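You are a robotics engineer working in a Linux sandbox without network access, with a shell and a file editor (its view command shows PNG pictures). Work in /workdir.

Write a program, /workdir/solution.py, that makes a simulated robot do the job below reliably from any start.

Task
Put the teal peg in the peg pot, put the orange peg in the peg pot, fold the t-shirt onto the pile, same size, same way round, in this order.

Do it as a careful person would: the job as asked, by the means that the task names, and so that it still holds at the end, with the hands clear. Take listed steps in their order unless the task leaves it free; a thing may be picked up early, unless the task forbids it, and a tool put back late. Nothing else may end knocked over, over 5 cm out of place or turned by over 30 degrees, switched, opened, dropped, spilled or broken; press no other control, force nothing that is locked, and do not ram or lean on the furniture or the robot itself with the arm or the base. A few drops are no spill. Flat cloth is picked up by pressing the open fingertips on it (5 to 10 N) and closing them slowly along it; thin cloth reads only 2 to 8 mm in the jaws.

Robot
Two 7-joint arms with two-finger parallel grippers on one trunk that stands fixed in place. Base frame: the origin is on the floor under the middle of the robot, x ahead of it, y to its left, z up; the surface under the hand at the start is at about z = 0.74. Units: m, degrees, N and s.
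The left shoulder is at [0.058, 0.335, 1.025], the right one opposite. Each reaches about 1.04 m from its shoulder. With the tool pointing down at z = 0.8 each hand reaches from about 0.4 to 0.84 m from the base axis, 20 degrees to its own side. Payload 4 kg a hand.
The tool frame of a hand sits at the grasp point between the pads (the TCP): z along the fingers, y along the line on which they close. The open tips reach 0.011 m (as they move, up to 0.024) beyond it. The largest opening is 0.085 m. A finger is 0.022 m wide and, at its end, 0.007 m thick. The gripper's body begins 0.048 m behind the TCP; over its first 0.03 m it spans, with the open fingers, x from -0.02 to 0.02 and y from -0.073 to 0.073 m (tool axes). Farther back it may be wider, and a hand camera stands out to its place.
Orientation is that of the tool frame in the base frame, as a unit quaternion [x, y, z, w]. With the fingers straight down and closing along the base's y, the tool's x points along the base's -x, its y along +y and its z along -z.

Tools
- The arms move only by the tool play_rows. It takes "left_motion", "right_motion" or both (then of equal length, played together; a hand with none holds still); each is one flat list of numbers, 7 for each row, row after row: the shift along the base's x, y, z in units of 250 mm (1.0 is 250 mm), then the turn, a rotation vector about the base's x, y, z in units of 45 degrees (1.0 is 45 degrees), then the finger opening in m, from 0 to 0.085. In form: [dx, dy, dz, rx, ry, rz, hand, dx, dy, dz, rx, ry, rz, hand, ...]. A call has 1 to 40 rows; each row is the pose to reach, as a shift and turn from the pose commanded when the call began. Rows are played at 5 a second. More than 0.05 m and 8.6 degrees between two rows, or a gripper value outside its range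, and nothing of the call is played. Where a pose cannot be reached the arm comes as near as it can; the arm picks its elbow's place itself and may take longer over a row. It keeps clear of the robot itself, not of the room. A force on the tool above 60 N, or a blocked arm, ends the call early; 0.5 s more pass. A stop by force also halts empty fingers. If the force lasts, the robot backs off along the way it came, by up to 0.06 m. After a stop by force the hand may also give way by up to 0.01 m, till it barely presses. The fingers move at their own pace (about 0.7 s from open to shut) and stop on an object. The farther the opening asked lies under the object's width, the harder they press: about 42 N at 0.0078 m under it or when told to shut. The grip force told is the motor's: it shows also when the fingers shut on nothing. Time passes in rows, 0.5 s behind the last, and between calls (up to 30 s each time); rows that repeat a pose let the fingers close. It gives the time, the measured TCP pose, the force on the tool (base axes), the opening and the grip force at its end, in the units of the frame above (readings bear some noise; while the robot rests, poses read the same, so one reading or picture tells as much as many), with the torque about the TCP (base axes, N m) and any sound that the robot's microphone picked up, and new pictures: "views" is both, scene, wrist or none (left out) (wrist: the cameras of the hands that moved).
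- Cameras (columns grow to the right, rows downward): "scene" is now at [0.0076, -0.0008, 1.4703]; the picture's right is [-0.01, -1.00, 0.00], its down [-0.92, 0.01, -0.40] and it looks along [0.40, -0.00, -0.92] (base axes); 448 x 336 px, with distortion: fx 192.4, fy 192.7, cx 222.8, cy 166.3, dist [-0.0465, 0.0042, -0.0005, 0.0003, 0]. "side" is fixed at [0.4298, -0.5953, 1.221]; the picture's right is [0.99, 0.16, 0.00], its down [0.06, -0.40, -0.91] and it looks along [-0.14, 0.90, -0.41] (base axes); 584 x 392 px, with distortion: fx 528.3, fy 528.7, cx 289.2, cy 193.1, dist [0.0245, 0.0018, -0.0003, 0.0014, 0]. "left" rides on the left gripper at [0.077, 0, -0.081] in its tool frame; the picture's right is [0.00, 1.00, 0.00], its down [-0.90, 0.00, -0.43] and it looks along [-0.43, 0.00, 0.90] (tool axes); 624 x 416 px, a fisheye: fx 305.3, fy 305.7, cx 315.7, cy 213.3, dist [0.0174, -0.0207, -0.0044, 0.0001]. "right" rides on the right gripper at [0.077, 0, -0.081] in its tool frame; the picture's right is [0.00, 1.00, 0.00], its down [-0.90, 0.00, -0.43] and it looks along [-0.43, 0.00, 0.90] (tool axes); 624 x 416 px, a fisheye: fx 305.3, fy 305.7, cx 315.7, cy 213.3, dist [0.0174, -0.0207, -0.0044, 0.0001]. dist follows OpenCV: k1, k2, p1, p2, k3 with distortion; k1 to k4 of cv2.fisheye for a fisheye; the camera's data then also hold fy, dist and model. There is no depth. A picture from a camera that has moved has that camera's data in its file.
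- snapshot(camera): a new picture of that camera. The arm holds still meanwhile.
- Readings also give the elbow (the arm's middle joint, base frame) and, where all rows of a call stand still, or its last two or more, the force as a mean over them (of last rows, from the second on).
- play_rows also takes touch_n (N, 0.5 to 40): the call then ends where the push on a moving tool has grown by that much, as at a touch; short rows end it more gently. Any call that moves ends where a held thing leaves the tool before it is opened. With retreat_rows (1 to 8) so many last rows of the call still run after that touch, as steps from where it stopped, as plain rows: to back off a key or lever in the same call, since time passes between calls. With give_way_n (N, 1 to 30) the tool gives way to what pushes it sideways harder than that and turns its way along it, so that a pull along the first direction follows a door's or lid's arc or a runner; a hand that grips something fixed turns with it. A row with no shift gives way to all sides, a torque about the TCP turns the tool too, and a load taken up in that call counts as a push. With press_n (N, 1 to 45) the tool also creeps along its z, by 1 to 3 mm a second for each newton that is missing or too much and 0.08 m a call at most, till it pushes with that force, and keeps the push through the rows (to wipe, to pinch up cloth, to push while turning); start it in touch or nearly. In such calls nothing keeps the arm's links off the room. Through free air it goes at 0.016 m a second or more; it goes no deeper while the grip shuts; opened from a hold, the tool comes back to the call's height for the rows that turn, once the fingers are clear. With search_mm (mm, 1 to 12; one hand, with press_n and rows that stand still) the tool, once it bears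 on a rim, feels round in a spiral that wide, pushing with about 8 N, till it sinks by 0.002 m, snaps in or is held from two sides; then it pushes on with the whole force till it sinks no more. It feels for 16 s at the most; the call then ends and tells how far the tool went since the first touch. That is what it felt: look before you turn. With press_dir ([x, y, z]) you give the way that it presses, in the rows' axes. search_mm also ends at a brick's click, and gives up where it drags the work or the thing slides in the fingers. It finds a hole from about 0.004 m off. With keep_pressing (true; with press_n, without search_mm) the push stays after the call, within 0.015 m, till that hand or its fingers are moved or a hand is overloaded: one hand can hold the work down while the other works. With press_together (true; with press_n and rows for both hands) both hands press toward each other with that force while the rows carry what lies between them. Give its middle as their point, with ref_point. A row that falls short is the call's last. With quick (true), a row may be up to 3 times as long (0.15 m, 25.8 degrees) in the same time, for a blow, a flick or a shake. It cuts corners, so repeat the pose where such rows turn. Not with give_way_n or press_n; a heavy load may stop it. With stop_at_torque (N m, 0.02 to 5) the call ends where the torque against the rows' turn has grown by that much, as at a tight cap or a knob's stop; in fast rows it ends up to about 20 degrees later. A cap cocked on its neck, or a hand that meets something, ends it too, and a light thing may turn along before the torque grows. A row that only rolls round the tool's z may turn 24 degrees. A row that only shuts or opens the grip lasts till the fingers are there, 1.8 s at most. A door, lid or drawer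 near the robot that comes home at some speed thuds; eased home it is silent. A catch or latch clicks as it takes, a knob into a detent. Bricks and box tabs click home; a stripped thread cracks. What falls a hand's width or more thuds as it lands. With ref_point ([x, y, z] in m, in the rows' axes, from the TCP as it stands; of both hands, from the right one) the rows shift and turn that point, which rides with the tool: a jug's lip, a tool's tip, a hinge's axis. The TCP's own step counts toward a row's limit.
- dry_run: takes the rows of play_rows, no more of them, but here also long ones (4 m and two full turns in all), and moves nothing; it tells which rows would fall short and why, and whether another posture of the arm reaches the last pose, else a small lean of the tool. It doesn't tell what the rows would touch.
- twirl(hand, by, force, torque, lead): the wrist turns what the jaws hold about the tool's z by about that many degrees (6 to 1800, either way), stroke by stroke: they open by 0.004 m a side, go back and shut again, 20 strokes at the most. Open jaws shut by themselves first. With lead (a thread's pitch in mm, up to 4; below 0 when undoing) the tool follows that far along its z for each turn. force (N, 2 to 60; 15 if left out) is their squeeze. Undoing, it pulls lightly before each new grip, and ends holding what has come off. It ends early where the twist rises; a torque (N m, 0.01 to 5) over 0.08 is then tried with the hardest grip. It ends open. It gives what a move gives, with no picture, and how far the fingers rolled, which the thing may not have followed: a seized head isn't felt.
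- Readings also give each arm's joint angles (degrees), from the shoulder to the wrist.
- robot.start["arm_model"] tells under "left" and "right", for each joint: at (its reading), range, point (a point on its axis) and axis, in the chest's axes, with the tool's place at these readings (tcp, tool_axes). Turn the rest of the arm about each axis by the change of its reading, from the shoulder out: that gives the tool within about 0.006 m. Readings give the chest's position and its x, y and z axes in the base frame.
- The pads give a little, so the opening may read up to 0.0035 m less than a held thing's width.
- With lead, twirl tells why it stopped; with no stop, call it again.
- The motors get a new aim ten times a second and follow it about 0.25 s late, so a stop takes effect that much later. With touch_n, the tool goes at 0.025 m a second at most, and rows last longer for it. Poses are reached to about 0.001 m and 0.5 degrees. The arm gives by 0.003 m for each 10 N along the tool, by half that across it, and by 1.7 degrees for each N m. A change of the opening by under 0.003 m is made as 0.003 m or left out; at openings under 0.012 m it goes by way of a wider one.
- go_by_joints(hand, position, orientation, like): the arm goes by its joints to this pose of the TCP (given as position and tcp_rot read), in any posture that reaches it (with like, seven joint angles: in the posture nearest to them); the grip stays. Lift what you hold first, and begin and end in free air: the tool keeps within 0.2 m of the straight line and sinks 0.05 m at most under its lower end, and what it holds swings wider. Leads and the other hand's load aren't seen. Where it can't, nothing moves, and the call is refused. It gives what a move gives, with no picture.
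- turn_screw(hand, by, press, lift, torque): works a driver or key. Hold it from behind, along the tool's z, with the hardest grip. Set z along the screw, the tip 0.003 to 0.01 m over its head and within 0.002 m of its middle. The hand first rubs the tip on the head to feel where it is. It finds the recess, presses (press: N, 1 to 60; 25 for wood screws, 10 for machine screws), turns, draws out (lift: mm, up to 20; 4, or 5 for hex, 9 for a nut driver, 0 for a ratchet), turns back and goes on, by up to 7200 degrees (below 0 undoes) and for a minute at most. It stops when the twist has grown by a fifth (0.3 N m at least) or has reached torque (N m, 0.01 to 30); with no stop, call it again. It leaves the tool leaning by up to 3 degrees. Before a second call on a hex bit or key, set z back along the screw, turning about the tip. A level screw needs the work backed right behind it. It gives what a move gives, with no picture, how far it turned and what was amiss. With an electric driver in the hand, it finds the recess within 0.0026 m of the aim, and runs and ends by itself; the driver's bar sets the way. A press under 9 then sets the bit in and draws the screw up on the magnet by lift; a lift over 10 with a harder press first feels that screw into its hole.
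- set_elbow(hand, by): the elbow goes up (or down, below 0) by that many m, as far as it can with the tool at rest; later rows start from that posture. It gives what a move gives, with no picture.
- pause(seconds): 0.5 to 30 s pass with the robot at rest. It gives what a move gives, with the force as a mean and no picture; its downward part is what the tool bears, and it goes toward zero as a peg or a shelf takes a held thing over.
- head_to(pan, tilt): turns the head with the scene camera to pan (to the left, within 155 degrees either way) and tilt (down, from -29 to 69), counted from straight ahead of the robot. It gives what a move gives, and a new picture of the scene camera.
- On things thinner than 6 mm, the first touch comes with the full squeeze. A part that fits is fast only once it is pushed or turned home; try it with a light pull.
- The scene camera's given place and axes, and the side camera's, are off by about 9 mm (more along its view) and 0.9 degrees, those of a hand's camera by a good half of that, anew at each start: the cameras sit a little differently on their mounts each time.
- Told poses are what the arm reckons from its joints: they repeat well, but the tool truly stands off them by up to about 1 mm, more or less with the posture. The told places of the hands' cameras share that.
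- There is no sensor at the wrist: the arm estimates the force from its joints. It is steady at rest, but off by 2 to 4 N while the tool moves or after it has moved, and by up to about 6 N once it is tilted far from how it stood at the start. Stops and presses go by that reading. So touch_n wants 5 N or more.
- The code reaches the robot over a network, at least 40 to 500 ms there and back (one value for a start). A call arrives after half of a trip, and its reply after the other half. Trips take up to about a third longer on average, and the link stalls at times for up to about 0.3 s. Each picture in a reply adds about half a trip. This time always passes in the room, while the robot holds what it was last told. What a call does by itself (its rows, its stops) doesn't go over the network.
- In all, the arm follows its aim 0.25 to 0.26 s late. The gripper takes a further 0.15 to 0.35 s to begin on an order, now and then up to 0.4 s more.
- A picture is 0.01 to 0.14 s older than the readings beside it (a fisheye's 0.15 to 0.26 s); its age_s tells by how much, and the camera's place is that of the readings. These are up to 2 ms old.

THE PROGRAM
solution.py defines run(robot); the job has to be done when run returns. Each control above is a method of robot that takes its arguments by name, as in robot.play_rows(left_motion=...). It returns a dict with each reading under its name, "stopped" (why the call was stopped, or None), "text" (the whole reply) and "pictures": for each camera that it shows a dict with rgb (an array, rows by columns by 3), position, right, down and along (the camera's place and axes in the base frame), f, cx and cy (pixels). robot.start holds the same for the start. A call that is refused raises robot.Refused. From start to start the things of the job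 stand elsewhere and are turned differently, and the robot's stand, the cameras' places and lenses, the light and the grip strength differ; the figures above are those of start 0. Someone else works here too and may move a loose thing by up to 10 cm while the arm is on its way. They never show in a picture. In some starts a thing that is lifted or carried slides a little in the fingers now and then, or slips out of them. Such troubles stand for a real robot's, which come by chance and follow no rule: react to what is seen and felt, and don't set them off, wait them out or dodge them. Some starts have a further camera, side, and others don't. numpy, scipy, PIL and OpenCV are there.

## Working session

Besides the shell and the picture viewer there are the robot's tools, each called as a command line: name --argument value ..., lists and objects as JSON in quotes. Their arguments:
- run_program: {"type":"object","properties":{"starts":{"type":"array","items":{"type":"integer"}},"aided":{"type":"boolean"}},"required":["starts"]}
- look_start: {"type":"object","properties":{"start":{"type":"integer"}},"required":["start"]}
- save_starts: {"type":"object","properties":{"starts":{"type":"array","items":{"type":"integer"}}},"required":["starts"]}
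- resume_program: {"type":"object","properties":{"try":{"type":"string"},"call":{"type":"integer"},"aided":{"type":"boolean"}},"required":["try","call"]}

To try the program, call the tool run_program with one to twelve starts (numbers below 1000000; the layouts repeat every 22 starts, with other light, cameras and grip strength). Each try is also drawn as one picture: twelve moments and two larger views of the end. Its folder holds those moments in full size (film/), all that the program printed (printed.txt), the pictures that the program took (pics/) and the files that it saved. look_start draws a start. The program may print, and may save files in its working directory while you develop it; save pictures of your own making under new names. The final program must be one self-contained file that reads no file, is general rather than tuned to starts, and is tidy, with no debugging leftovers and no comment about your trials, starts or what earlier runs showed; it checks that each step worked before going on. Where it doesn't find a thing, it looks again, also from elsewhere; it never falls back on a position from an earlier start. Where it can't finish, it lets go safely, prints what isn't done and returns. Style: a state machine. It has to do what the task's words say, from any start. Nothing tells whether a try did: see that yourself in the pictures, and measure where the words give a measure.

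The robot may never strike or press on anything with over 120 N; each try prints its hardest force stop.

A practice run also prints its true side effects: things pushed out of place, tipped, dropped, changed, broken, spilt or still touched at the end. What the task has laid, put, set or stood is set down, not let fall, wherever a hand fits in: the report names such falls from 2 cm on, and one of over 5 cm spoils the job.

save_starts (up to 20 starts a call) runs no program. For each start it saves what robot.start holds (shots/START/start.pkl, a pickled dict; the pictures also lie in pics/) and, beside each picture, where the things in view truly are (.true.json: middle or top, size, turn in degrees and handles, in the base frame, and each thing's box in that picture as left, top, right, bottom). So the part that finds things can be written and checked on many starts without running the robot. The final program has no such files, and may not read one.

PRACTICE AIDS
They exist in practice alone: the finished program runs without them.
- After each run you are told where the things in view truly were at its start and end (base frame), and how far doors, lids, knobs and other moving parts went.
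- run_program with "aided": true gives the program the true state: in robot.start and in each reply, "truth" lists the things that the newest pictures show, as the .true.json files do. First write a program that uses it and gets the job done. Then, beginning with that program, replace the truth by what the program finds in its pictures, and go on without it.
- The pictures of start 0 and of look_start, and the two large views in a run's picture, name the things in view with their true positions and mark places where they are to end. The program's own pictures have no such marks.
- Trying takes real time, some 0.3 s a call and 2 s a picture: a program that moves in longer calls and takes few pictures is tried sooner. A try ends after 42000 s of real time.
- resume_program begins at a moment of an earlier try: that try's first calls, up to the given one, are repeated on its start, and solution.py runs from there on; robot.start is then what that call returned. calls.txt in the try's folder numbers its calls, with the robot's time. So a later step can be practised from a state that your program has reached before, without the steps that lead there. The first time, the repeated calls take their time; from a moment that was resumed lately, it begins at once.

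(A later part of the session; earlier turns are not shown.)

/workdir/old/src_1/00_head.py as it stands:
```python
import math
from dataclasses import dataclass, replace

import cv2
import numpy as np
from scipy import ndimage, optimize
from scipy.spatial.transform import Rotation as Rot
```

```bash
cd /workdir; cat src/00_head.py src/10_motion.py src/20_vision.py
```

```text
"""Puts the teal and the orange peg into the peg pot, then folds the t-shirt onto the pile.

The job is a state machine (see Job). Each state looks, acts, checks what came of it and
names the state to go on with. Lengths are in m and angles in degrees, in the base frame.
"""
import math
from collections import Counter
from dataclasses import dataclass, replace

import cv2
import numpy as np
from scipy import ndimage, stats
from scipy.spatial.transform import Rotation as Rot


class Stuck(Exception):
    """The job can't go on; the text tells why."""


# ---------------------------------------------------------------- motion

HANDS = ("left", "right")
SIDE = {"left": 1.0, "right": -1.0}
OTHER = {"left": "right", "right": "left"}
UPPER_ARM, FOREARM, HAND_LENGTH = 0.4207, 0.3144, 0.3095
WRIST_REACH, WRIST_ROLL = 0.712, 135
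FINGER_WIDTH, FINGER_THICKNESS = 0.022, 0.007
OPEN = 0.085
UP = np.array([0.0, 0.0, 1.0])
UPRIGHT = np.zeros(2)


def unit(degrees):
    return np.array([math.cos(math.radians(degrees)), math.sin(math.radians(degrees))])


def heading(v):
    return math.degrees(math.atan2(v[1], v[0]))


def wrap(angle, period=360.0):
    return (angle + period / 2) % period - period / 2


def at(xy, z):
    return np.array([xy[0], xy[1], z], float)


def both(make):
    return {hand: make(hand) for hand in HANDS}


def tip_reach(opening):
    """How far the fingertips stand out beyond the TCP; the fingers swing on links."""
    return math.sqrt(0.0575 ** 2 - (opening / 2 - 0.0055) ** 2) - 0.033


TIPS = UP * tip_reach(0.0)


@dataclass(frozen=True, eq=False)
class Pose:
    """A tool pose. The fingers point down, then lean by |lean| degrees toward `lean`.

    yaw turns the tool about the vertical: the camera sits toward yaw + 180 degrees
    and the jaws close along yaw + 90 degrees. It is not wrapped, as the wrist isn't endless.
    """
    pos: np.ndarray
    yaw: float
    lean: np.ndarray
    grip: float

    @classmethod
    def bringing(cls, carried, point, yaw, lean, grip):
        """The pose that brings `carried`, a point of the tool frame, to `point`."""
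        pose = cls(np.array(point, float), yaw, np.array(lean, float), grip)
        return pose.moved(-pose.rot.apply(carried))

    @property
    def rot(self):
        tilt = Rot.from_rotvec([self.lean[1], -self.lean[0], 0.0], degrees=True)
        return tilt * Rot.from_euler("z", self.yaw, degrees=True) * Rot.from_quat([0, 1, 0, 0])

    @property
    def fingers(self):
        return self.rot.apply(UP)

    @property
    def tips(self):
        return self.pos + self.rot.apply(TIPS)

    def but(self, **changes):
        return replace(self, **changes)

    def moved(self, shift):
        return replace(self, pos=self.pos + shift)

    def toward(self, other, t):
        return Pose(self.pos + (other.pos - self.pos) * t, self.yaw + (other.yaw - self.yaw) * t,
                    self.lean + (other.lean - self.lean) * t, self.grip + (other.grip - self.grip) * t)


class Arms:
    """Moves the hands through poses and keeps track of what they were told."""

    REST = np.array([0.35, 0.52, 1.06])
    REST_JOINTS = [-32.0, 6.0, 0.0, 98.0, 0.0, 76.0, 0.0]

    def __init__(self, robot):
        self.robot = robot
        self.reading = robot.start
        chest = np.array(robot.start["chest position"])
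        self.shoulder = both(lambda hand: chest + robot.start["arm_model"][hand]["point"][1])
        self.pose = both(lambda hand: self.resting(hand).but(
            yaw=self.easy_yaw(hand, self.reading[hand + "_position"]) - SIDE[hand] * self.joints(hand)[6]))
        self.pose = both(self.measured)

    def joints(self, hand):
        return self.reading[hand + "_joint angles"]

    def width(self, hand):
        return self.reading[hand + "_gripper_width"]

    def push(self, hand):
        """How hard the hand bears down."""
        return self.reading[hand + "_wrist_force"][2]

    def measured(self, hand):
        rot = Rot.from_quat(self.reading[hand + "_tcp_rot"])
        fingers = rot.apply(UP)
        lean = unit(heading(fingers)) * math.degrees(math.acos(np.clip(-fingers[2], -1, 1)))
        upright = Rot.from_rotvec([-lean[1], lean[0], 0.0], degrees=True) * rot
        told = self.pose[hand]
        yaw = told.yaw + wrap(heading(upright.apply([-1, 0, 0])) - told.yaw)
        return Pose(np.array(self.reading[hand + "_position"]), yaw, lean, told.grip)

    def nearest(self, point):
        return min(HANDS, key=lambda hand: np.linalg.norm(point[:2] - self.shoulder[hand][:2]))

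    def bearing(self, hand, point):
        return heading(np.asarray(point)[:2] - self.shoulder[hand][:2])

    def easy_yaw(self, hand, point):
        """The yaw that has the wrist in the middle of its roll."""
        return 180 + self.bearing(hand, point)

    def yaw_closing(self, hand, point, closing, like=None):
        """A yaw within the wrist's roll whose jaws close along that heading, as near to `like` as can be."""
        easy = self.easy_yaw(hand, point)
        nearest = easy + wrap(closing - 90 - easy, 180)
        yaws = [yaw for yaw in (nearest, nearest - 180, nearest + 180) if abs(yaw - easy) <= WRIST_ROLL]
        return min(yaws, key=lambda yaw: abs(yaw - (easy if like is None else like)))

    def reaches(self, hand, pose):
        """Whether the wrist is within the arm's span and need not bend past its stop."""
        wrist = pose.pos - HAND_LENGTH * pose.fingers - self.shoulder[hand]
        span = np.linalg.norm(wrist)
        if not 0.28 < span <= WRIST_REACH:
            return False
        crook = math.acos((FOREARM ** 2 + span ** 2 - UPPER_ARM ** 2) / (2 * FOREARM * span))
        slope = math.asin(wrist[2] / span) - crook
        forearm = at(unit(heading(wrist)) * math.cos(slope), math.sin(slope))
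        return forearm @ pose.fingers > math.cos(math.radians(100))

    def reaching(self, hand, point, yaw, grip, lean=UPRIGHT, carried=TIPS):
        """The pose with the fingertips at point, leaning along the arm as far as the reach asks."""
        out, easy = unit(self.bearing(hand, point)), self.easy_yaw(hand, point)
        yaw = np.clip(yaw, easy - WRIST_ROLL, easy + WRIST_ROLL)
        for extra in sorted(range(-30, 80, 2), key=abs):
            pose = Pose.bringing(carried, point, yaw, lean + out * extra, grip)
            if self.reaches(hand, pose):
                return pose
        raise Stuck(f"the {hand} hand can't reach {np.round(point, 2)}")

    def raised(self, height, poses):
        """These poses, that much higher."""
        return {hand: self.reaching(hand, pose.tips + UP * height, pose.yaw, pose.grip, pose.lean)
                for hand, pose in poses.items()}

    def rising(self, hands, level):
        """The way straight up from where these hands are, toward that level."""
        return {hand: self.raised(np.clip(level - self.pose[hand].pos[2], 0, 0.12), {hand: self.pose[hand]})[hand]
                for hand in hands}

    def standing(self, hand, point, yaw, opening, lean=UPRIGHT):
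        """The pose with both open fingertips on the level of point.

        It leans across the jaws only, and turns from yaw where the reach asks for more than that.
        """
        slack = self.easy_yaw(hand, point) - yaw
        for turn in range(0, WRIST_ROLL + 1, 5):
            turned = yaw + np.clip(slack, -turn, turn)
            for tilt in sorted(range(-46 - turn // 4, 35, 2), key=lambda tilt: abs(tilt - lean @ unit(turned))):
                corner = UP * FINGER_WIDTH / 2 * abs(math.sin(math.radians(tilt)))
                pose = Pose.bringing(UP * tip_reach(opening), point + corner, turned, unit(turned) * tilt, opening)
                if self.reaches(hand, pose):
                    return pose
        raise Stuck(f"the {hand} hand can't reach {np.round(point, 2)}")

    def resting(self, hand):
        pos = self.REST * [1, SIDE[hand], 1]
        return Pose(pos, self.easy_yaw(hand, pos), UPRIGHT, OPEN)

    def rest(self, *hands):
        """Draws hands up and aside, and brings their arms into the posture with the elbow up."""
        for hand in hands:
            if self.wound_up(hand) and self.pose[hand].pos[2] > 0.95:
                self.unwind(hand)
        self.move(self.rising(hands, 1.0), {hand: self.resting(hand) for hand in hands})
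        for hand in hands:
            if self.wound_up(hand):
                self.unwind(hand)

    def make_way_for(self, hand):
        if np.linalg.norm(self.pose[OTHER[hand]].pos - self.resting(OTHER[hand]).pos) > 0.02:
            self.rest(OTHER[hand])

    def wound_up(self, hand):
        """Whether the upper arm or the wrist has rolled far from its middle."""
        return abs(self.joints(hand)[2]) > 45 or abs(self.joints(hand)[6]) > 125

    def unwind(self, hand):
        pose = self.resting(hand)
        try:
            self.reading = self.robot.go_by_joints(hand=hand, position=pose.pos.tolist(),
                                                   orientation=pose.rot.as_quat().tolist(), like=self.REST_JOINTS)
        except self.robot.Refused:
            return
        self.pose[hand] = pose.but(grip=self.pose[hand].grip)
        self.pose[hand] = self.measured(hand)

    def move(self, *stations, step=0.045, views=None, **options):
        """Goes through stations ({hand: Pose}, optionally with "step") and tells whether it got to the last."""
        hands = [hand for hand in HANDS if any(hand in station for station in stations)]
        now = {hand: self.pose[hand] for hand in hands}
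        path = []
        for station in stations:
            goal = {hand: station.get(hand, now[hand]) for hand in hands}
            count = max(self.rows_between(now[hand], goal[hand], station.get("step", step)) for hand in hands)
            path += [{hand: now[hand].toward(goal[hand], k / count) for hand in hands} for k in range(1, count + 1)]
            now = goal
        for first in range(0, len(path), 40):
            if views and first + 40 >= len(path):
                options["views"] = views
            if not self.play(path[first:first + 40], dict(options)):
                return False
        return True

    @staticmethod
    def rows_between(a, b, step):
        turn = math.hypot(np.linalg.norm(b.lean - a.lean), b.yaw - a.yaw) + np.linalg.norm(b.lean - a.lean) * 0.4
        return max(1, math.ceil(np.linalg.norm(b.pos - a.pos) / step), math.ceil(turn / 8.2))

    def play(self, path, options):
        for hand in path[0]:
            origin, rows = self.pose[hand], []
            back = origin.rot.inv()
            for station in path:
                pose = station[hand]
                rows += [*((pose.pos - origin.pos) / 0.25), *((pose.rot * back).as_rotvec(degrees=True) / 45),
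                         min(max(pose.grip, 0.0), OPEN)]
            options[hand + "_motion"] = [round(float(value), 6) for value in rows]
        self.reading = self.robot.play_rows(**options)
        self.pose.update(path[-1])
        arrived = not self.reading["stopped"] and "out of reach" not in self.reading["text"] and all(
            np.linalg.norm(pose.pos - self.reading[hand + "_position"]) < 0.015 for hand, pose in path[-1].items())
        if not arrived:
            for hand in path[-1]:
                self.pose[hand] = self.measured(hand)
        return arrived


# ---------------------------------------------------------------- pictures

TABLE = 0.74
WOOD_TINT = np.array([0.14, -0.26])

# Colours by log(red / green) and log(blue / green), both counted from the table's wood.
COLOURS = {
    "wood": lambda r, b: (abs(r) < 0.075) & (abs(b) < 0.09),
    "yellow": lambda r, b: (b < -0.24) & (r > -0.2) & (r < 0.06 - 0.2 * b),
    "orange": lambda r, b: (b < -0.14) & (r > 0.08 - 0.25 * b) & (r < 0.32 - 0.6 * b),
    "red": lambda r, b: (r > 0.3) & (b > 0.1),
    "teal": lambda r, b: (r < -0.5) & (b > 0.12) & (b < 0.2 - 0.25 * r),
    "blue": lambda r, b: (r < -0.3) & (b > 0.42) & (r > -0.9),
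    "slate": lambda r, b: (abs(r + 0.27) < 0.08) & (abs(b - 0.36) < 0.07),
}


@dataclass(frozen=True, eq=False)
class Frame:
    """Level axes: `ahead` points along the angle and `left` a quarter turn further."""
    origin: np.ndarray
    angle: float

    @property
    def ahead(self):
        return unit(self.angle)

    @property
    def left(self):
        return unit(self.angle + 90)

    def point(self, ahead, left):
        return self.origin + np.multiply.outer(ahead, self.ahead) + np.multiply.outer(left, self.left)

    def local(self, points):
        return (np.asarray(points) - self.origin) @ np.array([self.ahead, self.left]).T


@dataclass(frozen=True, eq=False)
class Box:
    """A level rectangle, whose length lies along its frame."""
    frame: Frame
    length: float
    width: float

    @property
    def centre(self):
        return self.frame.origin

    def distance(self, points):
        """How far points lie outside it; below zero for those inside."""
        beyond = abs(self.frame.local(points)) - [self.length / 2, self.width / 2]
        return np.linalg.norm(np.maximum(beyond, 0), axis=-1) + np.minimum(beyond.max(axis=-1), 0)


class Outline:
    """The closed border of a patch in the base frame, as evenly spaced points."""
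    SPACING = 0.001

    def __init__(self, points, hidden):
        ring = np.vstack([points, points[:1]])
        way = np.concatenate([[0], np.cumsum(np.linalg.norm(np.diff(ring, axis=0), axis=1))])
        steps = np.linspace(0, way[-1], max(8, int(way[-1] / self.SPACING)), endpoint=False)
        self.points = np.stack([np.interp(steps, way, ring[:, k]) for k in (0, 1)], -1)
        self.hidden = np.interp(steps, way[:-1], hidden) > 0.5
        self.polygon = self.points.astype(np.float32)
        moments = cv2.moments(self.polygon * 1000)
        self.area = moments["m00"] / 1e6
        self.centre = np.array([moments["m10"], moments["m01"]]) / max(moments["m00"], 1e-9) / 1000

    def holds(self, point):
        return cv2.pointPolygonTest(self.polygon, (float(point[0]), float(point[1])), False) > 0

    def box(self, angle):
        """The box around it that lies along angle."""
        frame = Frame(self.centre, angle)
        local = frame.local(self.points)
        low, high = local.min(axis=0), local.max(axis=0)
        return Box(Frame(frame.point(*(low + high) / 2), angle), *(high - low))

    def tightest_box(self):
        angle = cv2.minAreaRect(self.polygon)[2]
        return max(self.box(angle), self.box(angle + 90), key=lambda box: box.length)

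    def long_axis(self):
        moments = cv2.moments(cv2.convexHull(self.polygon * 1000))
        return math.degrees(math.atan2(2 * moments["mu11"], moments["mu20"] - moments["mu02"])) / 2


class Photo:
    """A picture and its camera.

    offset corrects the camera's place, in the picture's axes. From the row that
    shows the point `fingertips` downward, a hand's picture counts as hidden.
    """

    def __init__(self, picture, offset=np.zeros(3), fingertips=None):
        self.data = picture
        self.axes = np.array([picture["right"], picture["down"], picture["along"]], float)
        self.position = np.array(picture["position"]) + offset @ self.axes
        self.rgb = cv2.GaussianBlur(picture["rgb"].astype(np.float32), (0, 0), 0.7)
        logs = np.log(self.rgb + 4)
        tint = logs[..., [0, 2]] - logs[..., [1]]
        wood = WOOD_TINT
        for spread in (0.14, 0.08, 0.05):
            near = (np.linalg.norm(tint - wood, axis=-1) < spread) & (self.rgb[..., 1] > 70)
            if near.sum() > 500:
                wood = np.median(tint[near], axis=0)
        self.tint = np.moveaxis(tint - wood, -1, 0)
        self.lit = self.rgb.max(axis=-1) > 40
        rows, columns = np.indices(self.lit.shape)
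        self.clear = np.ones_like(self.lit)
        if fingertips is not None:
            self.clear = ((np.hypot(columns - picture["cx"], rows - picture["cy"]) < 1.03 * picture["f"])
                          & (rows < self.project(fingertips)[1] - 5))

    def project(self, points):
        """The pixels at which points of the base frame show."""
        x, y, z = np.moveaxis((np.asarray(points, float) - self.position) @ self.axes.T, -1, 0)
        k = self.data["dist"]
        if self.data["model"] == "fisheye":
            radius = np.hypot(x, y) + 1e-12
            angle = np.minimum(np.arctan2(radius, z), 1.5)
            scale = angle * np.polyval([*k[::-1], 1], angle ** 2) / radius
            u, v = x * scale, y * scale
        else:
            x, y = x / np.maximum(z, 1e-3), y / np.maximum(z, 1e-3)
            square = np.minimum(x * x + y * y, 4.0)
            scale = np.polyval([k[4], k[1], k[0], 1], square)
            u = x * scale + 2 * k[2] * x * y + k[3] * (square + 2 * x * x)
            v = y * scale + 2 * k[3] * x * y + k[2] * (square + 2 * y * y)
        return np.stack([self.data["f"] * u + self.data["cx"], self.data["fy"] * v + self.data["cy"]], -1)

    def ground(self, pixels, height):
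        """Where the lines of sight through pixels meet the level plane at that height."""
        data = self.data
        lens = np.array([[data["f"], 0, data["cx"]], [0, data["fy"], data["cy"]], [0, 0, 1]], float)
        undistort = cv2.fisheye.undistortPoints if data["model"] == "fisheye" else cv2.undistortPoints
        flat = undistort(np.asarray(pixels, float).reshape(-1, 1, 2), lens, np.array(data["dist"], float))[:, 0]
        rays = np.column_stack([np.clip(flat, -10, 10), np.ones(len(flat))]) @ self.axes
        return self.position[:2] + rays[:, :2] * ((height - self.position[2]) / np.minimum(rays[:, 2:], -0.2))

    def mask(self, *colours):
        return self.lit & np.any([COLOURS[colour](*self.tint) for colour in colours], axis=0)

    def outlines(self, colour, height, join=3, trim=1):
        """The patches of a colour, laid on the level plane at that height; the largest first."""
        mask = cv2.morphologyEx((self.mask(colour) & self.clear).astype(np.uint8), cv2.MORPH_CLOSE, disc(join))
        mask = cv2.morphologyEx(mask, cv2.MORPH_OPEN, disc(trim))
        return trace(mask, self.clear, lambda pixels: self.ground(pixels, height))

    def sample(self, layer, points):
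        pixels = self.project(points).astype(np.float32)
        return cv2.remap(layer.astype(np.float32), pixels[..., 0], pixels[..., 1], cv2.INTER_LINEAR) > 0.5


def trace(mask, clear, to_ground):
    """The outlines of a mask's patches; where they border on what isn't clear, they are hidden."""
    blind = cv2.dilate((~clear).astype(np.uint8), disc(5), borderType=cv2.BORDER_CONSTANT, borderValue=1)
    fine = cv2.resize(mask.astype(np.uint8) * 255, None, fx=3, fy=3, interpolation=cv2.INTER_LINEAR) > 100
    found = []
    for border in cv2.findContours(fine.astype(np.uint8), cv2.RETR_EXTERNAL, cv2.CHAIN_APPROX_NONE)[0]:
        if len(border) >= 16:
            columns, rows = border[:, 0].T
            cells = ndimage.gaussian_filter1d((border[:, 0] - 1) / 3, 2, axis=0, mode="wrap")
            found.append(Outline(to_ground(cells), blind[rows // 3, columns // 3]))
    return sorted(found, key=lambda outline: -outline.area)


def disc(size):
    return cv2.getStructuringElement(cv2.MORPH_ELLIPSE, (size, size))


def mount_offset(picture, pose, opening):
    """How far a hand's camera sits from its told place, judged by the fingertips that it shows.

    Also gives how clearly the faintest edge of the fingertips stands out from what lies behind.
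    """
    photo = Photo(picture)
    tip, front = tip_reach(opening), FINGER_WIDTH / 2
    edges = []
    for side in (1, -1):
        inner, outer = side * opening / 2, side * (opening / 2 + FINGER_THICKNESS)
        corners = np.array([[front, outer, tip - 0.008], [front, outer, tip], [front, inner, tip],
                            [-front, inner, tip], [-front, inner, tip - 0.015]])[::side]
        edges += [np.linspace(a, b, 8)[1:-1] for a, b in zip(corners, corners[1:])]
    points = pose.pos + pose.rot.apply(np.concatenate(edges)).reshape(len(edges), -1, 3)
    along = np.diff(photo.project(points[:, [0, -1]]), axis=1)
    outward = along[..., ::-1] * [-1, 1] / np.linalg.norm(along, axis=-1, keepdims=True)
    light = np.log(photo.rgb[..., 0] + 30)

    def contrast(offsets, gap):
        pixels = photo.project(points - (offsets @ photo.axes)[..., None, None, :])
        outside, inside = (ndimage.map_coordinates(light, np.moveaxis((pixels + s * outward)[..., ::-1], -1, 0),
                                                   order=1, mode="nearest") for s in (gap, -gap))
        return np.clip(outside - inside, -0.4, 0.6).mean(axis=-1)

    best = np.zeros(3)
    for span, count, gap in ((0.016, 33, 3.0), (0.002, 11, 2.0), (0.0006, 7, 1.2)):
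        steps = np.linspace(-span, span, count)
        offsets = best + np.stack(np.meshgrid(steps, steps, steps), -1).reshape(-1, 3)
        best = offsets[contrast(offsets, gap).mean(axis=-1).argmax()]
    return best, contrast(best, 3.0).min()
```

```bash
cd /workdir; cat src/30_things.py src/40_scene.py
```

```text
# ---------------------------------------------------------------- the things on the table

PEGS = ("teal", "orange")
CLOTH = TABLE + 0.004
NEAREST_WORK = 0.31
PEG_LENGTH, PEG_WIDTH, PEG_MIDDLE = 0.076, 0.022, TABLE + 0.013
POT_FLOOR, POT_RIM = TABLE + 0.010, TABLE + 0.046
MAT_TOP = TABLE + 0.006
PILE_SIDE, PILE_TOP = TABLE + 0.042, TABLE + 0.051
PILE_ROUNDING, PILE_BOARD = 0.011, 0.015


def find_table(photo):
    """The table's top; its frame looks from the front edge to the back."""
    patches = photo.outlines("wood", TABLE, join=3, trim=7)
    if not patches or patches[0].area < 0.25:
        return None
    hull = cv2.convexHull(patches[0].polygon)[:, 0].astype(float)
    ring = cv2.approxPolyDP(hull.astype(np.float32), 0.012, True)[:, 0].astype(float)
    sides = [(a, b) for a, b in zip(ring, np.roll(ring, -1, axis=0))
             if unit(heading(b - a) + 90) @ a > 0]
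    if not sides:
        return None
    a, b = max(sides, key=lambda side: np.linalg.norm(side[1] - side[0]))
    return patches[0].box(heading(b - a) + 90)


def patches_in(photo, colour, height, region, but=None, **shaping):
    """The patches of a colour whose middles lie in one box and well clear of another."""
    return [outline for outline in photo.outlines(colour, height, **shaping)
            if region.distance(outline.centre) < 0 and (but is None or but.distance(outline.centre) > 0.03)]


def spot(photo, colour, height, region, least_area, but=None):
    patches = patches_in(photo, colour, height, region, but)
    return patches[0] if patches and patches[0].area > least_area else None


def find_peg(photo, colour, table):
    for outline in patches_in(photo, colour, PEG_MIDDLE, table, join=7, trim=2):
        box = outline.box(outline.long_axis())
        if not outline.hidden.any() and abs(box.length - PEG_LENGTH) < 0.016 and 0.012 < box.width < 0.04:
            return box
    return None


def find_pot(photo, table, pile):
    outline = spot(photo, "red", POT_RIM, table, 0.006, pile)
    return outline.tightest_box() if outline and not outline.hidden.any() else None


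def find_mat(photo, table):
    patches = patches_in(photo, "slate", MAT_TOP, table, join=3, trim=5)
    return patches[0].tightest_box() if patches and patches[0].area > 0.004 else None


def find_pile(photo, table):
    """The pile's top shirt; its frame looks toward the collar, which lies away from the print."""
    outline = spot(photo, "blue", PILE_SIDE, table, 0.02)
    if outline is None or outline.hidden.any():
        return None
    box = outline.tightest_box()
    prints = [patch for patch in photo.outlines("red", PILE_TOP) if box.distance(patch.centre) < -0.02]
    if not prints:
        return None
    turn = 180 if box.frame.local(prints[0].centre)[0] > 0 else 0
    return Box(Frame(box.centre, wrap(box.frame.angle + turn)), box.length + PILE_ROUNDING, box.width + PILE_ROUNDING)


def find_shirt(photos, centre, height):
    """The outline of the yellow cloth about centre, from pictures that may each show a part of it."""
    cell, half = 0.0015, 260
    steps = np.arange(-half, half + 1) * cell
    x, y = np.meshgrid(centre[0] + steps, centre[1] + steps)
    points = np.dstack([x, y, np.full_like(x, height)])
    clear = np.array([photo.sample(photo.clear, points) for photo in photos])
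    yellow = np.array([photo.sample(photo.mask("yellow"), points) for photo in photos]) & clear
    mask = (yellow.any(axis=0) & (yellow | ~clear).all(axis=0)).astype(np.uint8)
    mask = cv2.morphologyEx(cv2.morphologyEx(mask, cv2.MORPH_CLOSE, disc(5)), cv2.MORPH_OPEN, disc(3))
    found = trace(mask, clear.any(axis=0), lambda cells: centre + (cells - half) * cell)
    return found[0] if found and found[0].area > 0.01 else None


def farthest_corners(outline, across):
    """Where to grip the two corners that lie farthest apart, best along `across`."""
    hull = cv2.convexHull(outline.polygon, returnPoints=False)[:, 0]
    points = outline.points[hull]
    inward = ndimage.uniform_filter1d(outline.points, 81, axis=0, mode="wrap")[hull] - points
    sharpness = np.linalg.norm(inward, axis=1)
    spans = points[:, None] - points
    score = np.linalg.norm(spans, axis=-1) + 0.15 * spans @ across + 0.7 * (sharpness[:, None] + sharpness)
    pair = np.unravel_index(score.argmax(), score.shape)
    return {hand: beside_corner(outline, hull[index], inward[index]) for hand, index in zip(HANDS, pair)}


def beside_corner(outline, index, inward):
    """A frame on the straighter edge of a corner of the cloth, a little way from it, that looks into the cloth."""
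    corner = outline.points[index]
    edges = [outline.points.take(index + way * np.arange(8, 80), axis=0, mode="wrap") for way in (1, -1)]
    edge = min(edges, key=lambda edge: np.linalg.svd(edge - edge.mean(axis=0), compute_uv=False)[1])[:50]
    line = Frame(edge.mean(axis=0), heading(edge[25:].mean(axis=0) - edge[:25].mean(axis=0)))
    return Frame(line.point(line.local(corner)[0] + 0.023, 0), line.angle + 90 * np.sign(line.left @ inward))


class Spread:
    """Cloth that lies spread out, measured in a frame that looks along it from its near end."""

    def __init__(self, outline, frame):
        self.outline = outline
        self.frame = Frame(frame.point(frame.local(outline.points)[:, 0].min(), 0), frame.angle)
        self.local = self.frame.local(outline.points)
        self.length = self.local[:, 0].max()

    def extreme(self, way, ahead=(-1, 1), left=(-1, 1)):
        """The point (ahead, left) that lies farthest along `way` within those bounds."""
        inside = ((self.local >= [ahead[0], left[0]]) & (self.local <= [ahead[1], left[1]])).all(axis=1)
        return self.local[np.where(inside, self.local @ way, self.local @ way - 10).argmax()]

    def side(self, sign, ahead):
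        """How far out the left (+1) or right (-1) edge lies at that distance from the near end."""
        return sign * self.extreme([0, sign], ahead=(ahead - 0.003, ahead + 0.003))[1]

    def end(self, sign, left):
        """Where the far (+1) or near (-1) end lies at that distance from the middle line."""
        return self.extreme([sign, 0], left=(left - 0.003, left + 0.003))[0]

    def centred(self, first, last):
        """Measured anew from the line midway between its sides, taken over that share of its length."""
        spread = self
        for _ in range(2):
            ahead = np.linspace(first, last, 15) * spread.length
            middle = [(spread.side(1, a) - spread.side(-1, a)) / 2 for a in ahead]
            slope = np.clip(stats.siegelslopes(middle, ahead)[0], -0.15, 0.15)
            offset = np.median(middle - slope * ahead)
            frame = Frame(spread.frame.point(0, offset), spread.frame.angle + math.degrees(math.atan(slope)))
            spread = Spread(self.outline, frame)
        return spread

    def neck(self):
        """How far to the left the middle of the near end lies, judged by the shoulders' slopes."""
        return np.median([(self.side(1, a) - self.side(-1, a)) / 2 for a in np.linspace(0.008, 0.045, 9)])

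    def width(self, first, last):
        ahead = np.linspace(first, last, 15) * self.length
        return np.median([self.side(1, a) + self.side(-1, a) for a in ahead])


# ---------------------------------------------------------------- looking about

CAMERA = np.array([0.077, 0.0, -0.081])
CLEAR_SIGHT = np.array([-math.sin(math.radians(10)), 0.0, math.cos(math.radians(10))])


class Scene:
    """Looks for the things with the head and the hands, and keeps where they were last seen."""

    def __init__(self, robot, arms):
        self.robot, self.arms = robot, arms
        self.offset = both(lambda hand: np.zeros(3))
        self.clarity = both(lambda hand: 0.15)
        self.table = self.pot = self.mat = self.pile = None
        self.roughly = {}

    def photo(self, hand):
        """The hand's newest picture; its fingertips serve to correct the camera's place."""
        picture, pose = self.arms.reading["pictures"][hand], self.arms.measured(hand)
        opening = min(self.arms.width(hand), OPEN)
        if opening > 0.035 and self.clarity[hand] < 0.3:
            offset, clarity = mount_offset(picture, pose, opening)
            if clarity > self.clarity[hand]:
                self.offset[hand], self.clarity[hand] = offset, clarity
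        return Photo(picture, self.offset[hand], pose.pos + pose.rot.apply([FINGER_WIDTH / 2, 0, tip_reach(opening)]))

    def viewpoint(self, hand, point, distance, yaw=None, grip=OPEN):
        """The pose whose camera has point in the middle of what the fingers leave clear."""
        yaw = self.arms.easy_yaw(hand, point) if yaw is None else yaw
        return self.arms.reaching(hand, point, yaw, grip, carried=CAMERA + distance * CLEAR_SIGHT)

    def look(self, poses):
        """Rises to these poses and gives their pictures."""
        if not self.arms.move(self.arms.rising(poses, 0.92), poses, poses, views="wrist") and not self.arms.reading["pictures"]:
            self.arms.move({hand: self.arms.pose[hand] for hand in poses}, views="wrist")
        return [self.photo(hand) for hand in poses]

    def head_photo(self, pan, tilt):
        return Photo(self.robot.head_to(pan=pan, tilt=tilt)["pictures"]["scene"])

    def overview(self):
        """With the arms at rest, notes roughly where everything is."""
        self.arms.rest(*HANDS)
        self.table = self.table or find_table(Photo(self.robot.start["pictures"]["scene"]))
        for pan in (heading(self.table.centre) if self.table else 0, 0, 40, -40):
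            photo = self.head_photo(pan, 52)
            table = find_table(photo)
            if table:
                break
        else:
            raise Stuck("no table is in sight")
        self.table = table
        pile = spot(photo, "blue", PILE_SIDE, table, 0.01)
        beside = pile and pile.tightest_box()
        found = {"pile": pile, "pot": spot(photo, "red", POT_RIM, table, 0.004, beside),
                 "mat": find_mat(photo, table), "shirt": spot(photo, "yellow", TABLE + 0.02, table, 0.01),
                 "teal": spot(photo, "teal", PEG_MIDDLE, table, 0.0001, beside),
                 "orange": spot(photo, "orange", PEG_MIDDLE, table, 0.0001, beside)}
        self.roughly.update({name: outline.centre for name, outline in found.items() if outline})

    def search(self, name, height, distance, find, hand=None, grip=OPEN):
        """Looks closely where a thing was last seen; failing that, with the head and by the other things."""
        for attempt in range(3):
            if attempt:
                self.overview()
            names = [name, "pot", "mat", "shirt"] if attempt or name not in self.roughly else [name]
            for place in [self.roughly[other] for other in dict.fromkeys(names) if other in self.roughly]:
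                thing = self.close_in(hand or self.arms.nearest(place), name, at(place, height), distance, find, grip)
                if thing:
                    return thing
        raise Stuck(f"the {name} can't be found")

    def close_in(self, hand, name, point, distance, find, grip=OPEN):
        """Finds a thing about point, if need be from higher up, and measures it from straight above."""
        self.arms.make_way_for(hand)
        farther = 0.0
        for _ in range(4):
            photo, = self.look({hand: self.viewpoint(hand, point, distance + farther, grip=grip)})
            thing = find(photo)
            if thing:
                self.roughly[name] = thing.centre
                if not farther and np.linalg.norm(thing.centre - point[:2]) < 0.3 * distance:
                    break
                point, farther = at(thing.centre, point[2]), 0.0
            elif farther:
                break
            else:
                farther = 0.14
        return thing

    def peg(self, colour, hand):
        return self.search(colour, PEG_MIDDLE, 0.24, lambda photo: find_peg(photo, colour, self.table), hand)

    def note_pot(self, photo):
        pot = find_pot(photo, self.table, self.pile)
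        if pot:
            self.pot = pot
        return pot

    def look_at_pot(self):
        self.search("pot", POT_RIM, 0.26, self.note_pot)

    def pegs_in_pot(self):
        """Where the pegs that are in the pot lie, by their colours."""
        self.look_at_pot()
        photo = self.photo(self.arms.nearest(self.pot.centre))
        found = {colour: spot(photo, colour, POT_FLOOR + 0.008, self.pot, 0.0002) for colour in PEGS}
        return {colour: outline.centre for colour, outline in found.items() if outline}

    def look_at_mat(self):
        """The mat under the pot is no obstacle, but a step that spoils a pinch."""
        place = self.roughly.get("mat", self.pot.centre)
        self.mat = self.close_in(self.arms.nearest(place), "mat", at(place, MAT_TOP), 0.36,
                                 lambda photo: find_mat(photo, self.table)) or self.pot

    def look_at_pile(self):
        self.pile = self.search("pile", PILE_TOP, 0.36, lambda photo: find_pile(photo, self.table))

    def heap(self):
        def find(photo):
            outline = find_shirt([photo], photo.ground([[photo.data["cx"], photo.data["cy"] * 0.6]], TABLE)[0], CLOTH)
            return outline if outline and not outline.hidden.any() else None
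        return self.search("shirt", CLOTH, 0.36, find)

    def spread(self, frame, length):
        """The shirt that lies about `length` long in that frame; each hand looks at its own side of it."""
        for farther in (0.0, 0.06, 0.06):
            centre = frame.point(length / 2, 0)
            photos = self.look(both(lambda hand: self.viewpoint(
                hand, at(frame.point(length / 2, SIDE[hand] * 0.135), CLOTH), 0.36 + farther,
                frame.angle + 180 + 90 * SIDE[hand])))
            outline = find_shirt(photos, centre, CLOTH)
            if outline is None:
                return None
            self.roughly["shirt"] = outline.centre
            if not outline.hidden.any():
                break
            frame = Frame(frame.origin + outline.centre - centre, frame.angle)
        return Spread(outline, frame)

    def level(self, point):
        """The height of what cloth lies on at point."""
        if self.pile.distance(point) < 0:
            return PILE_TOP
        return MAT_TOP if self.mat.distance(point) < 0 else TABLE

    def lane(self, room):
        """The frame, looking away from the robot, that best leaves room for discs (ahead, left, radius)."""
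        room = np.array([(ahead, share * left, radius) for ahead, left, radius in room for share in np.linspace(-1, 1, 6)])
        ahead, left = np.meshgrid(np.arange(0.03, 0.3, 0.01) - self.table.length / 2, np.arange(-0.4, 0.4, 0.005))
        origins = self.table.frame.point(ahead.ravel(), left.ravel())
        lanes = []
        for turn in range(-15, 16, 3):
            angle = self.table.frame.angle + turn
            points = origins[:, None] + Frame(np.zeros(2), angle).point(room[:, 0], room[:, 1])
            gap = np.minimum(self.pot.distance(points), self.pile.distance(points) - PILE_BOARD) - room[:, 2]
            reach = np.max([np.linalg.norm(points - self.arms.shoulder[hand][:2], axis=-1) for hand in HANDS], axis=0)
            cost = (400 * np.maximum(0.03 - gap, 0).max(axis=1) ** 2
                    + 2.0 * np.maximum(0.02 - self.mat.distance(points), 0).max(axis=1)
                    + 10 * np.maximum(self.table.distance(points) + 0.02, 0).max(axis=1)
                    + 10 * np.maximum(NEAREST_WORK - origins[:, 0], 0)
                    + reach.max(axis=1) + 0.006 * abs(turn))
            lanes.append((cost.min(), Frame(origins[cost.argmin()], angle)))
        return min(lanes, key=lambda lane: lane[0])[1]
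```

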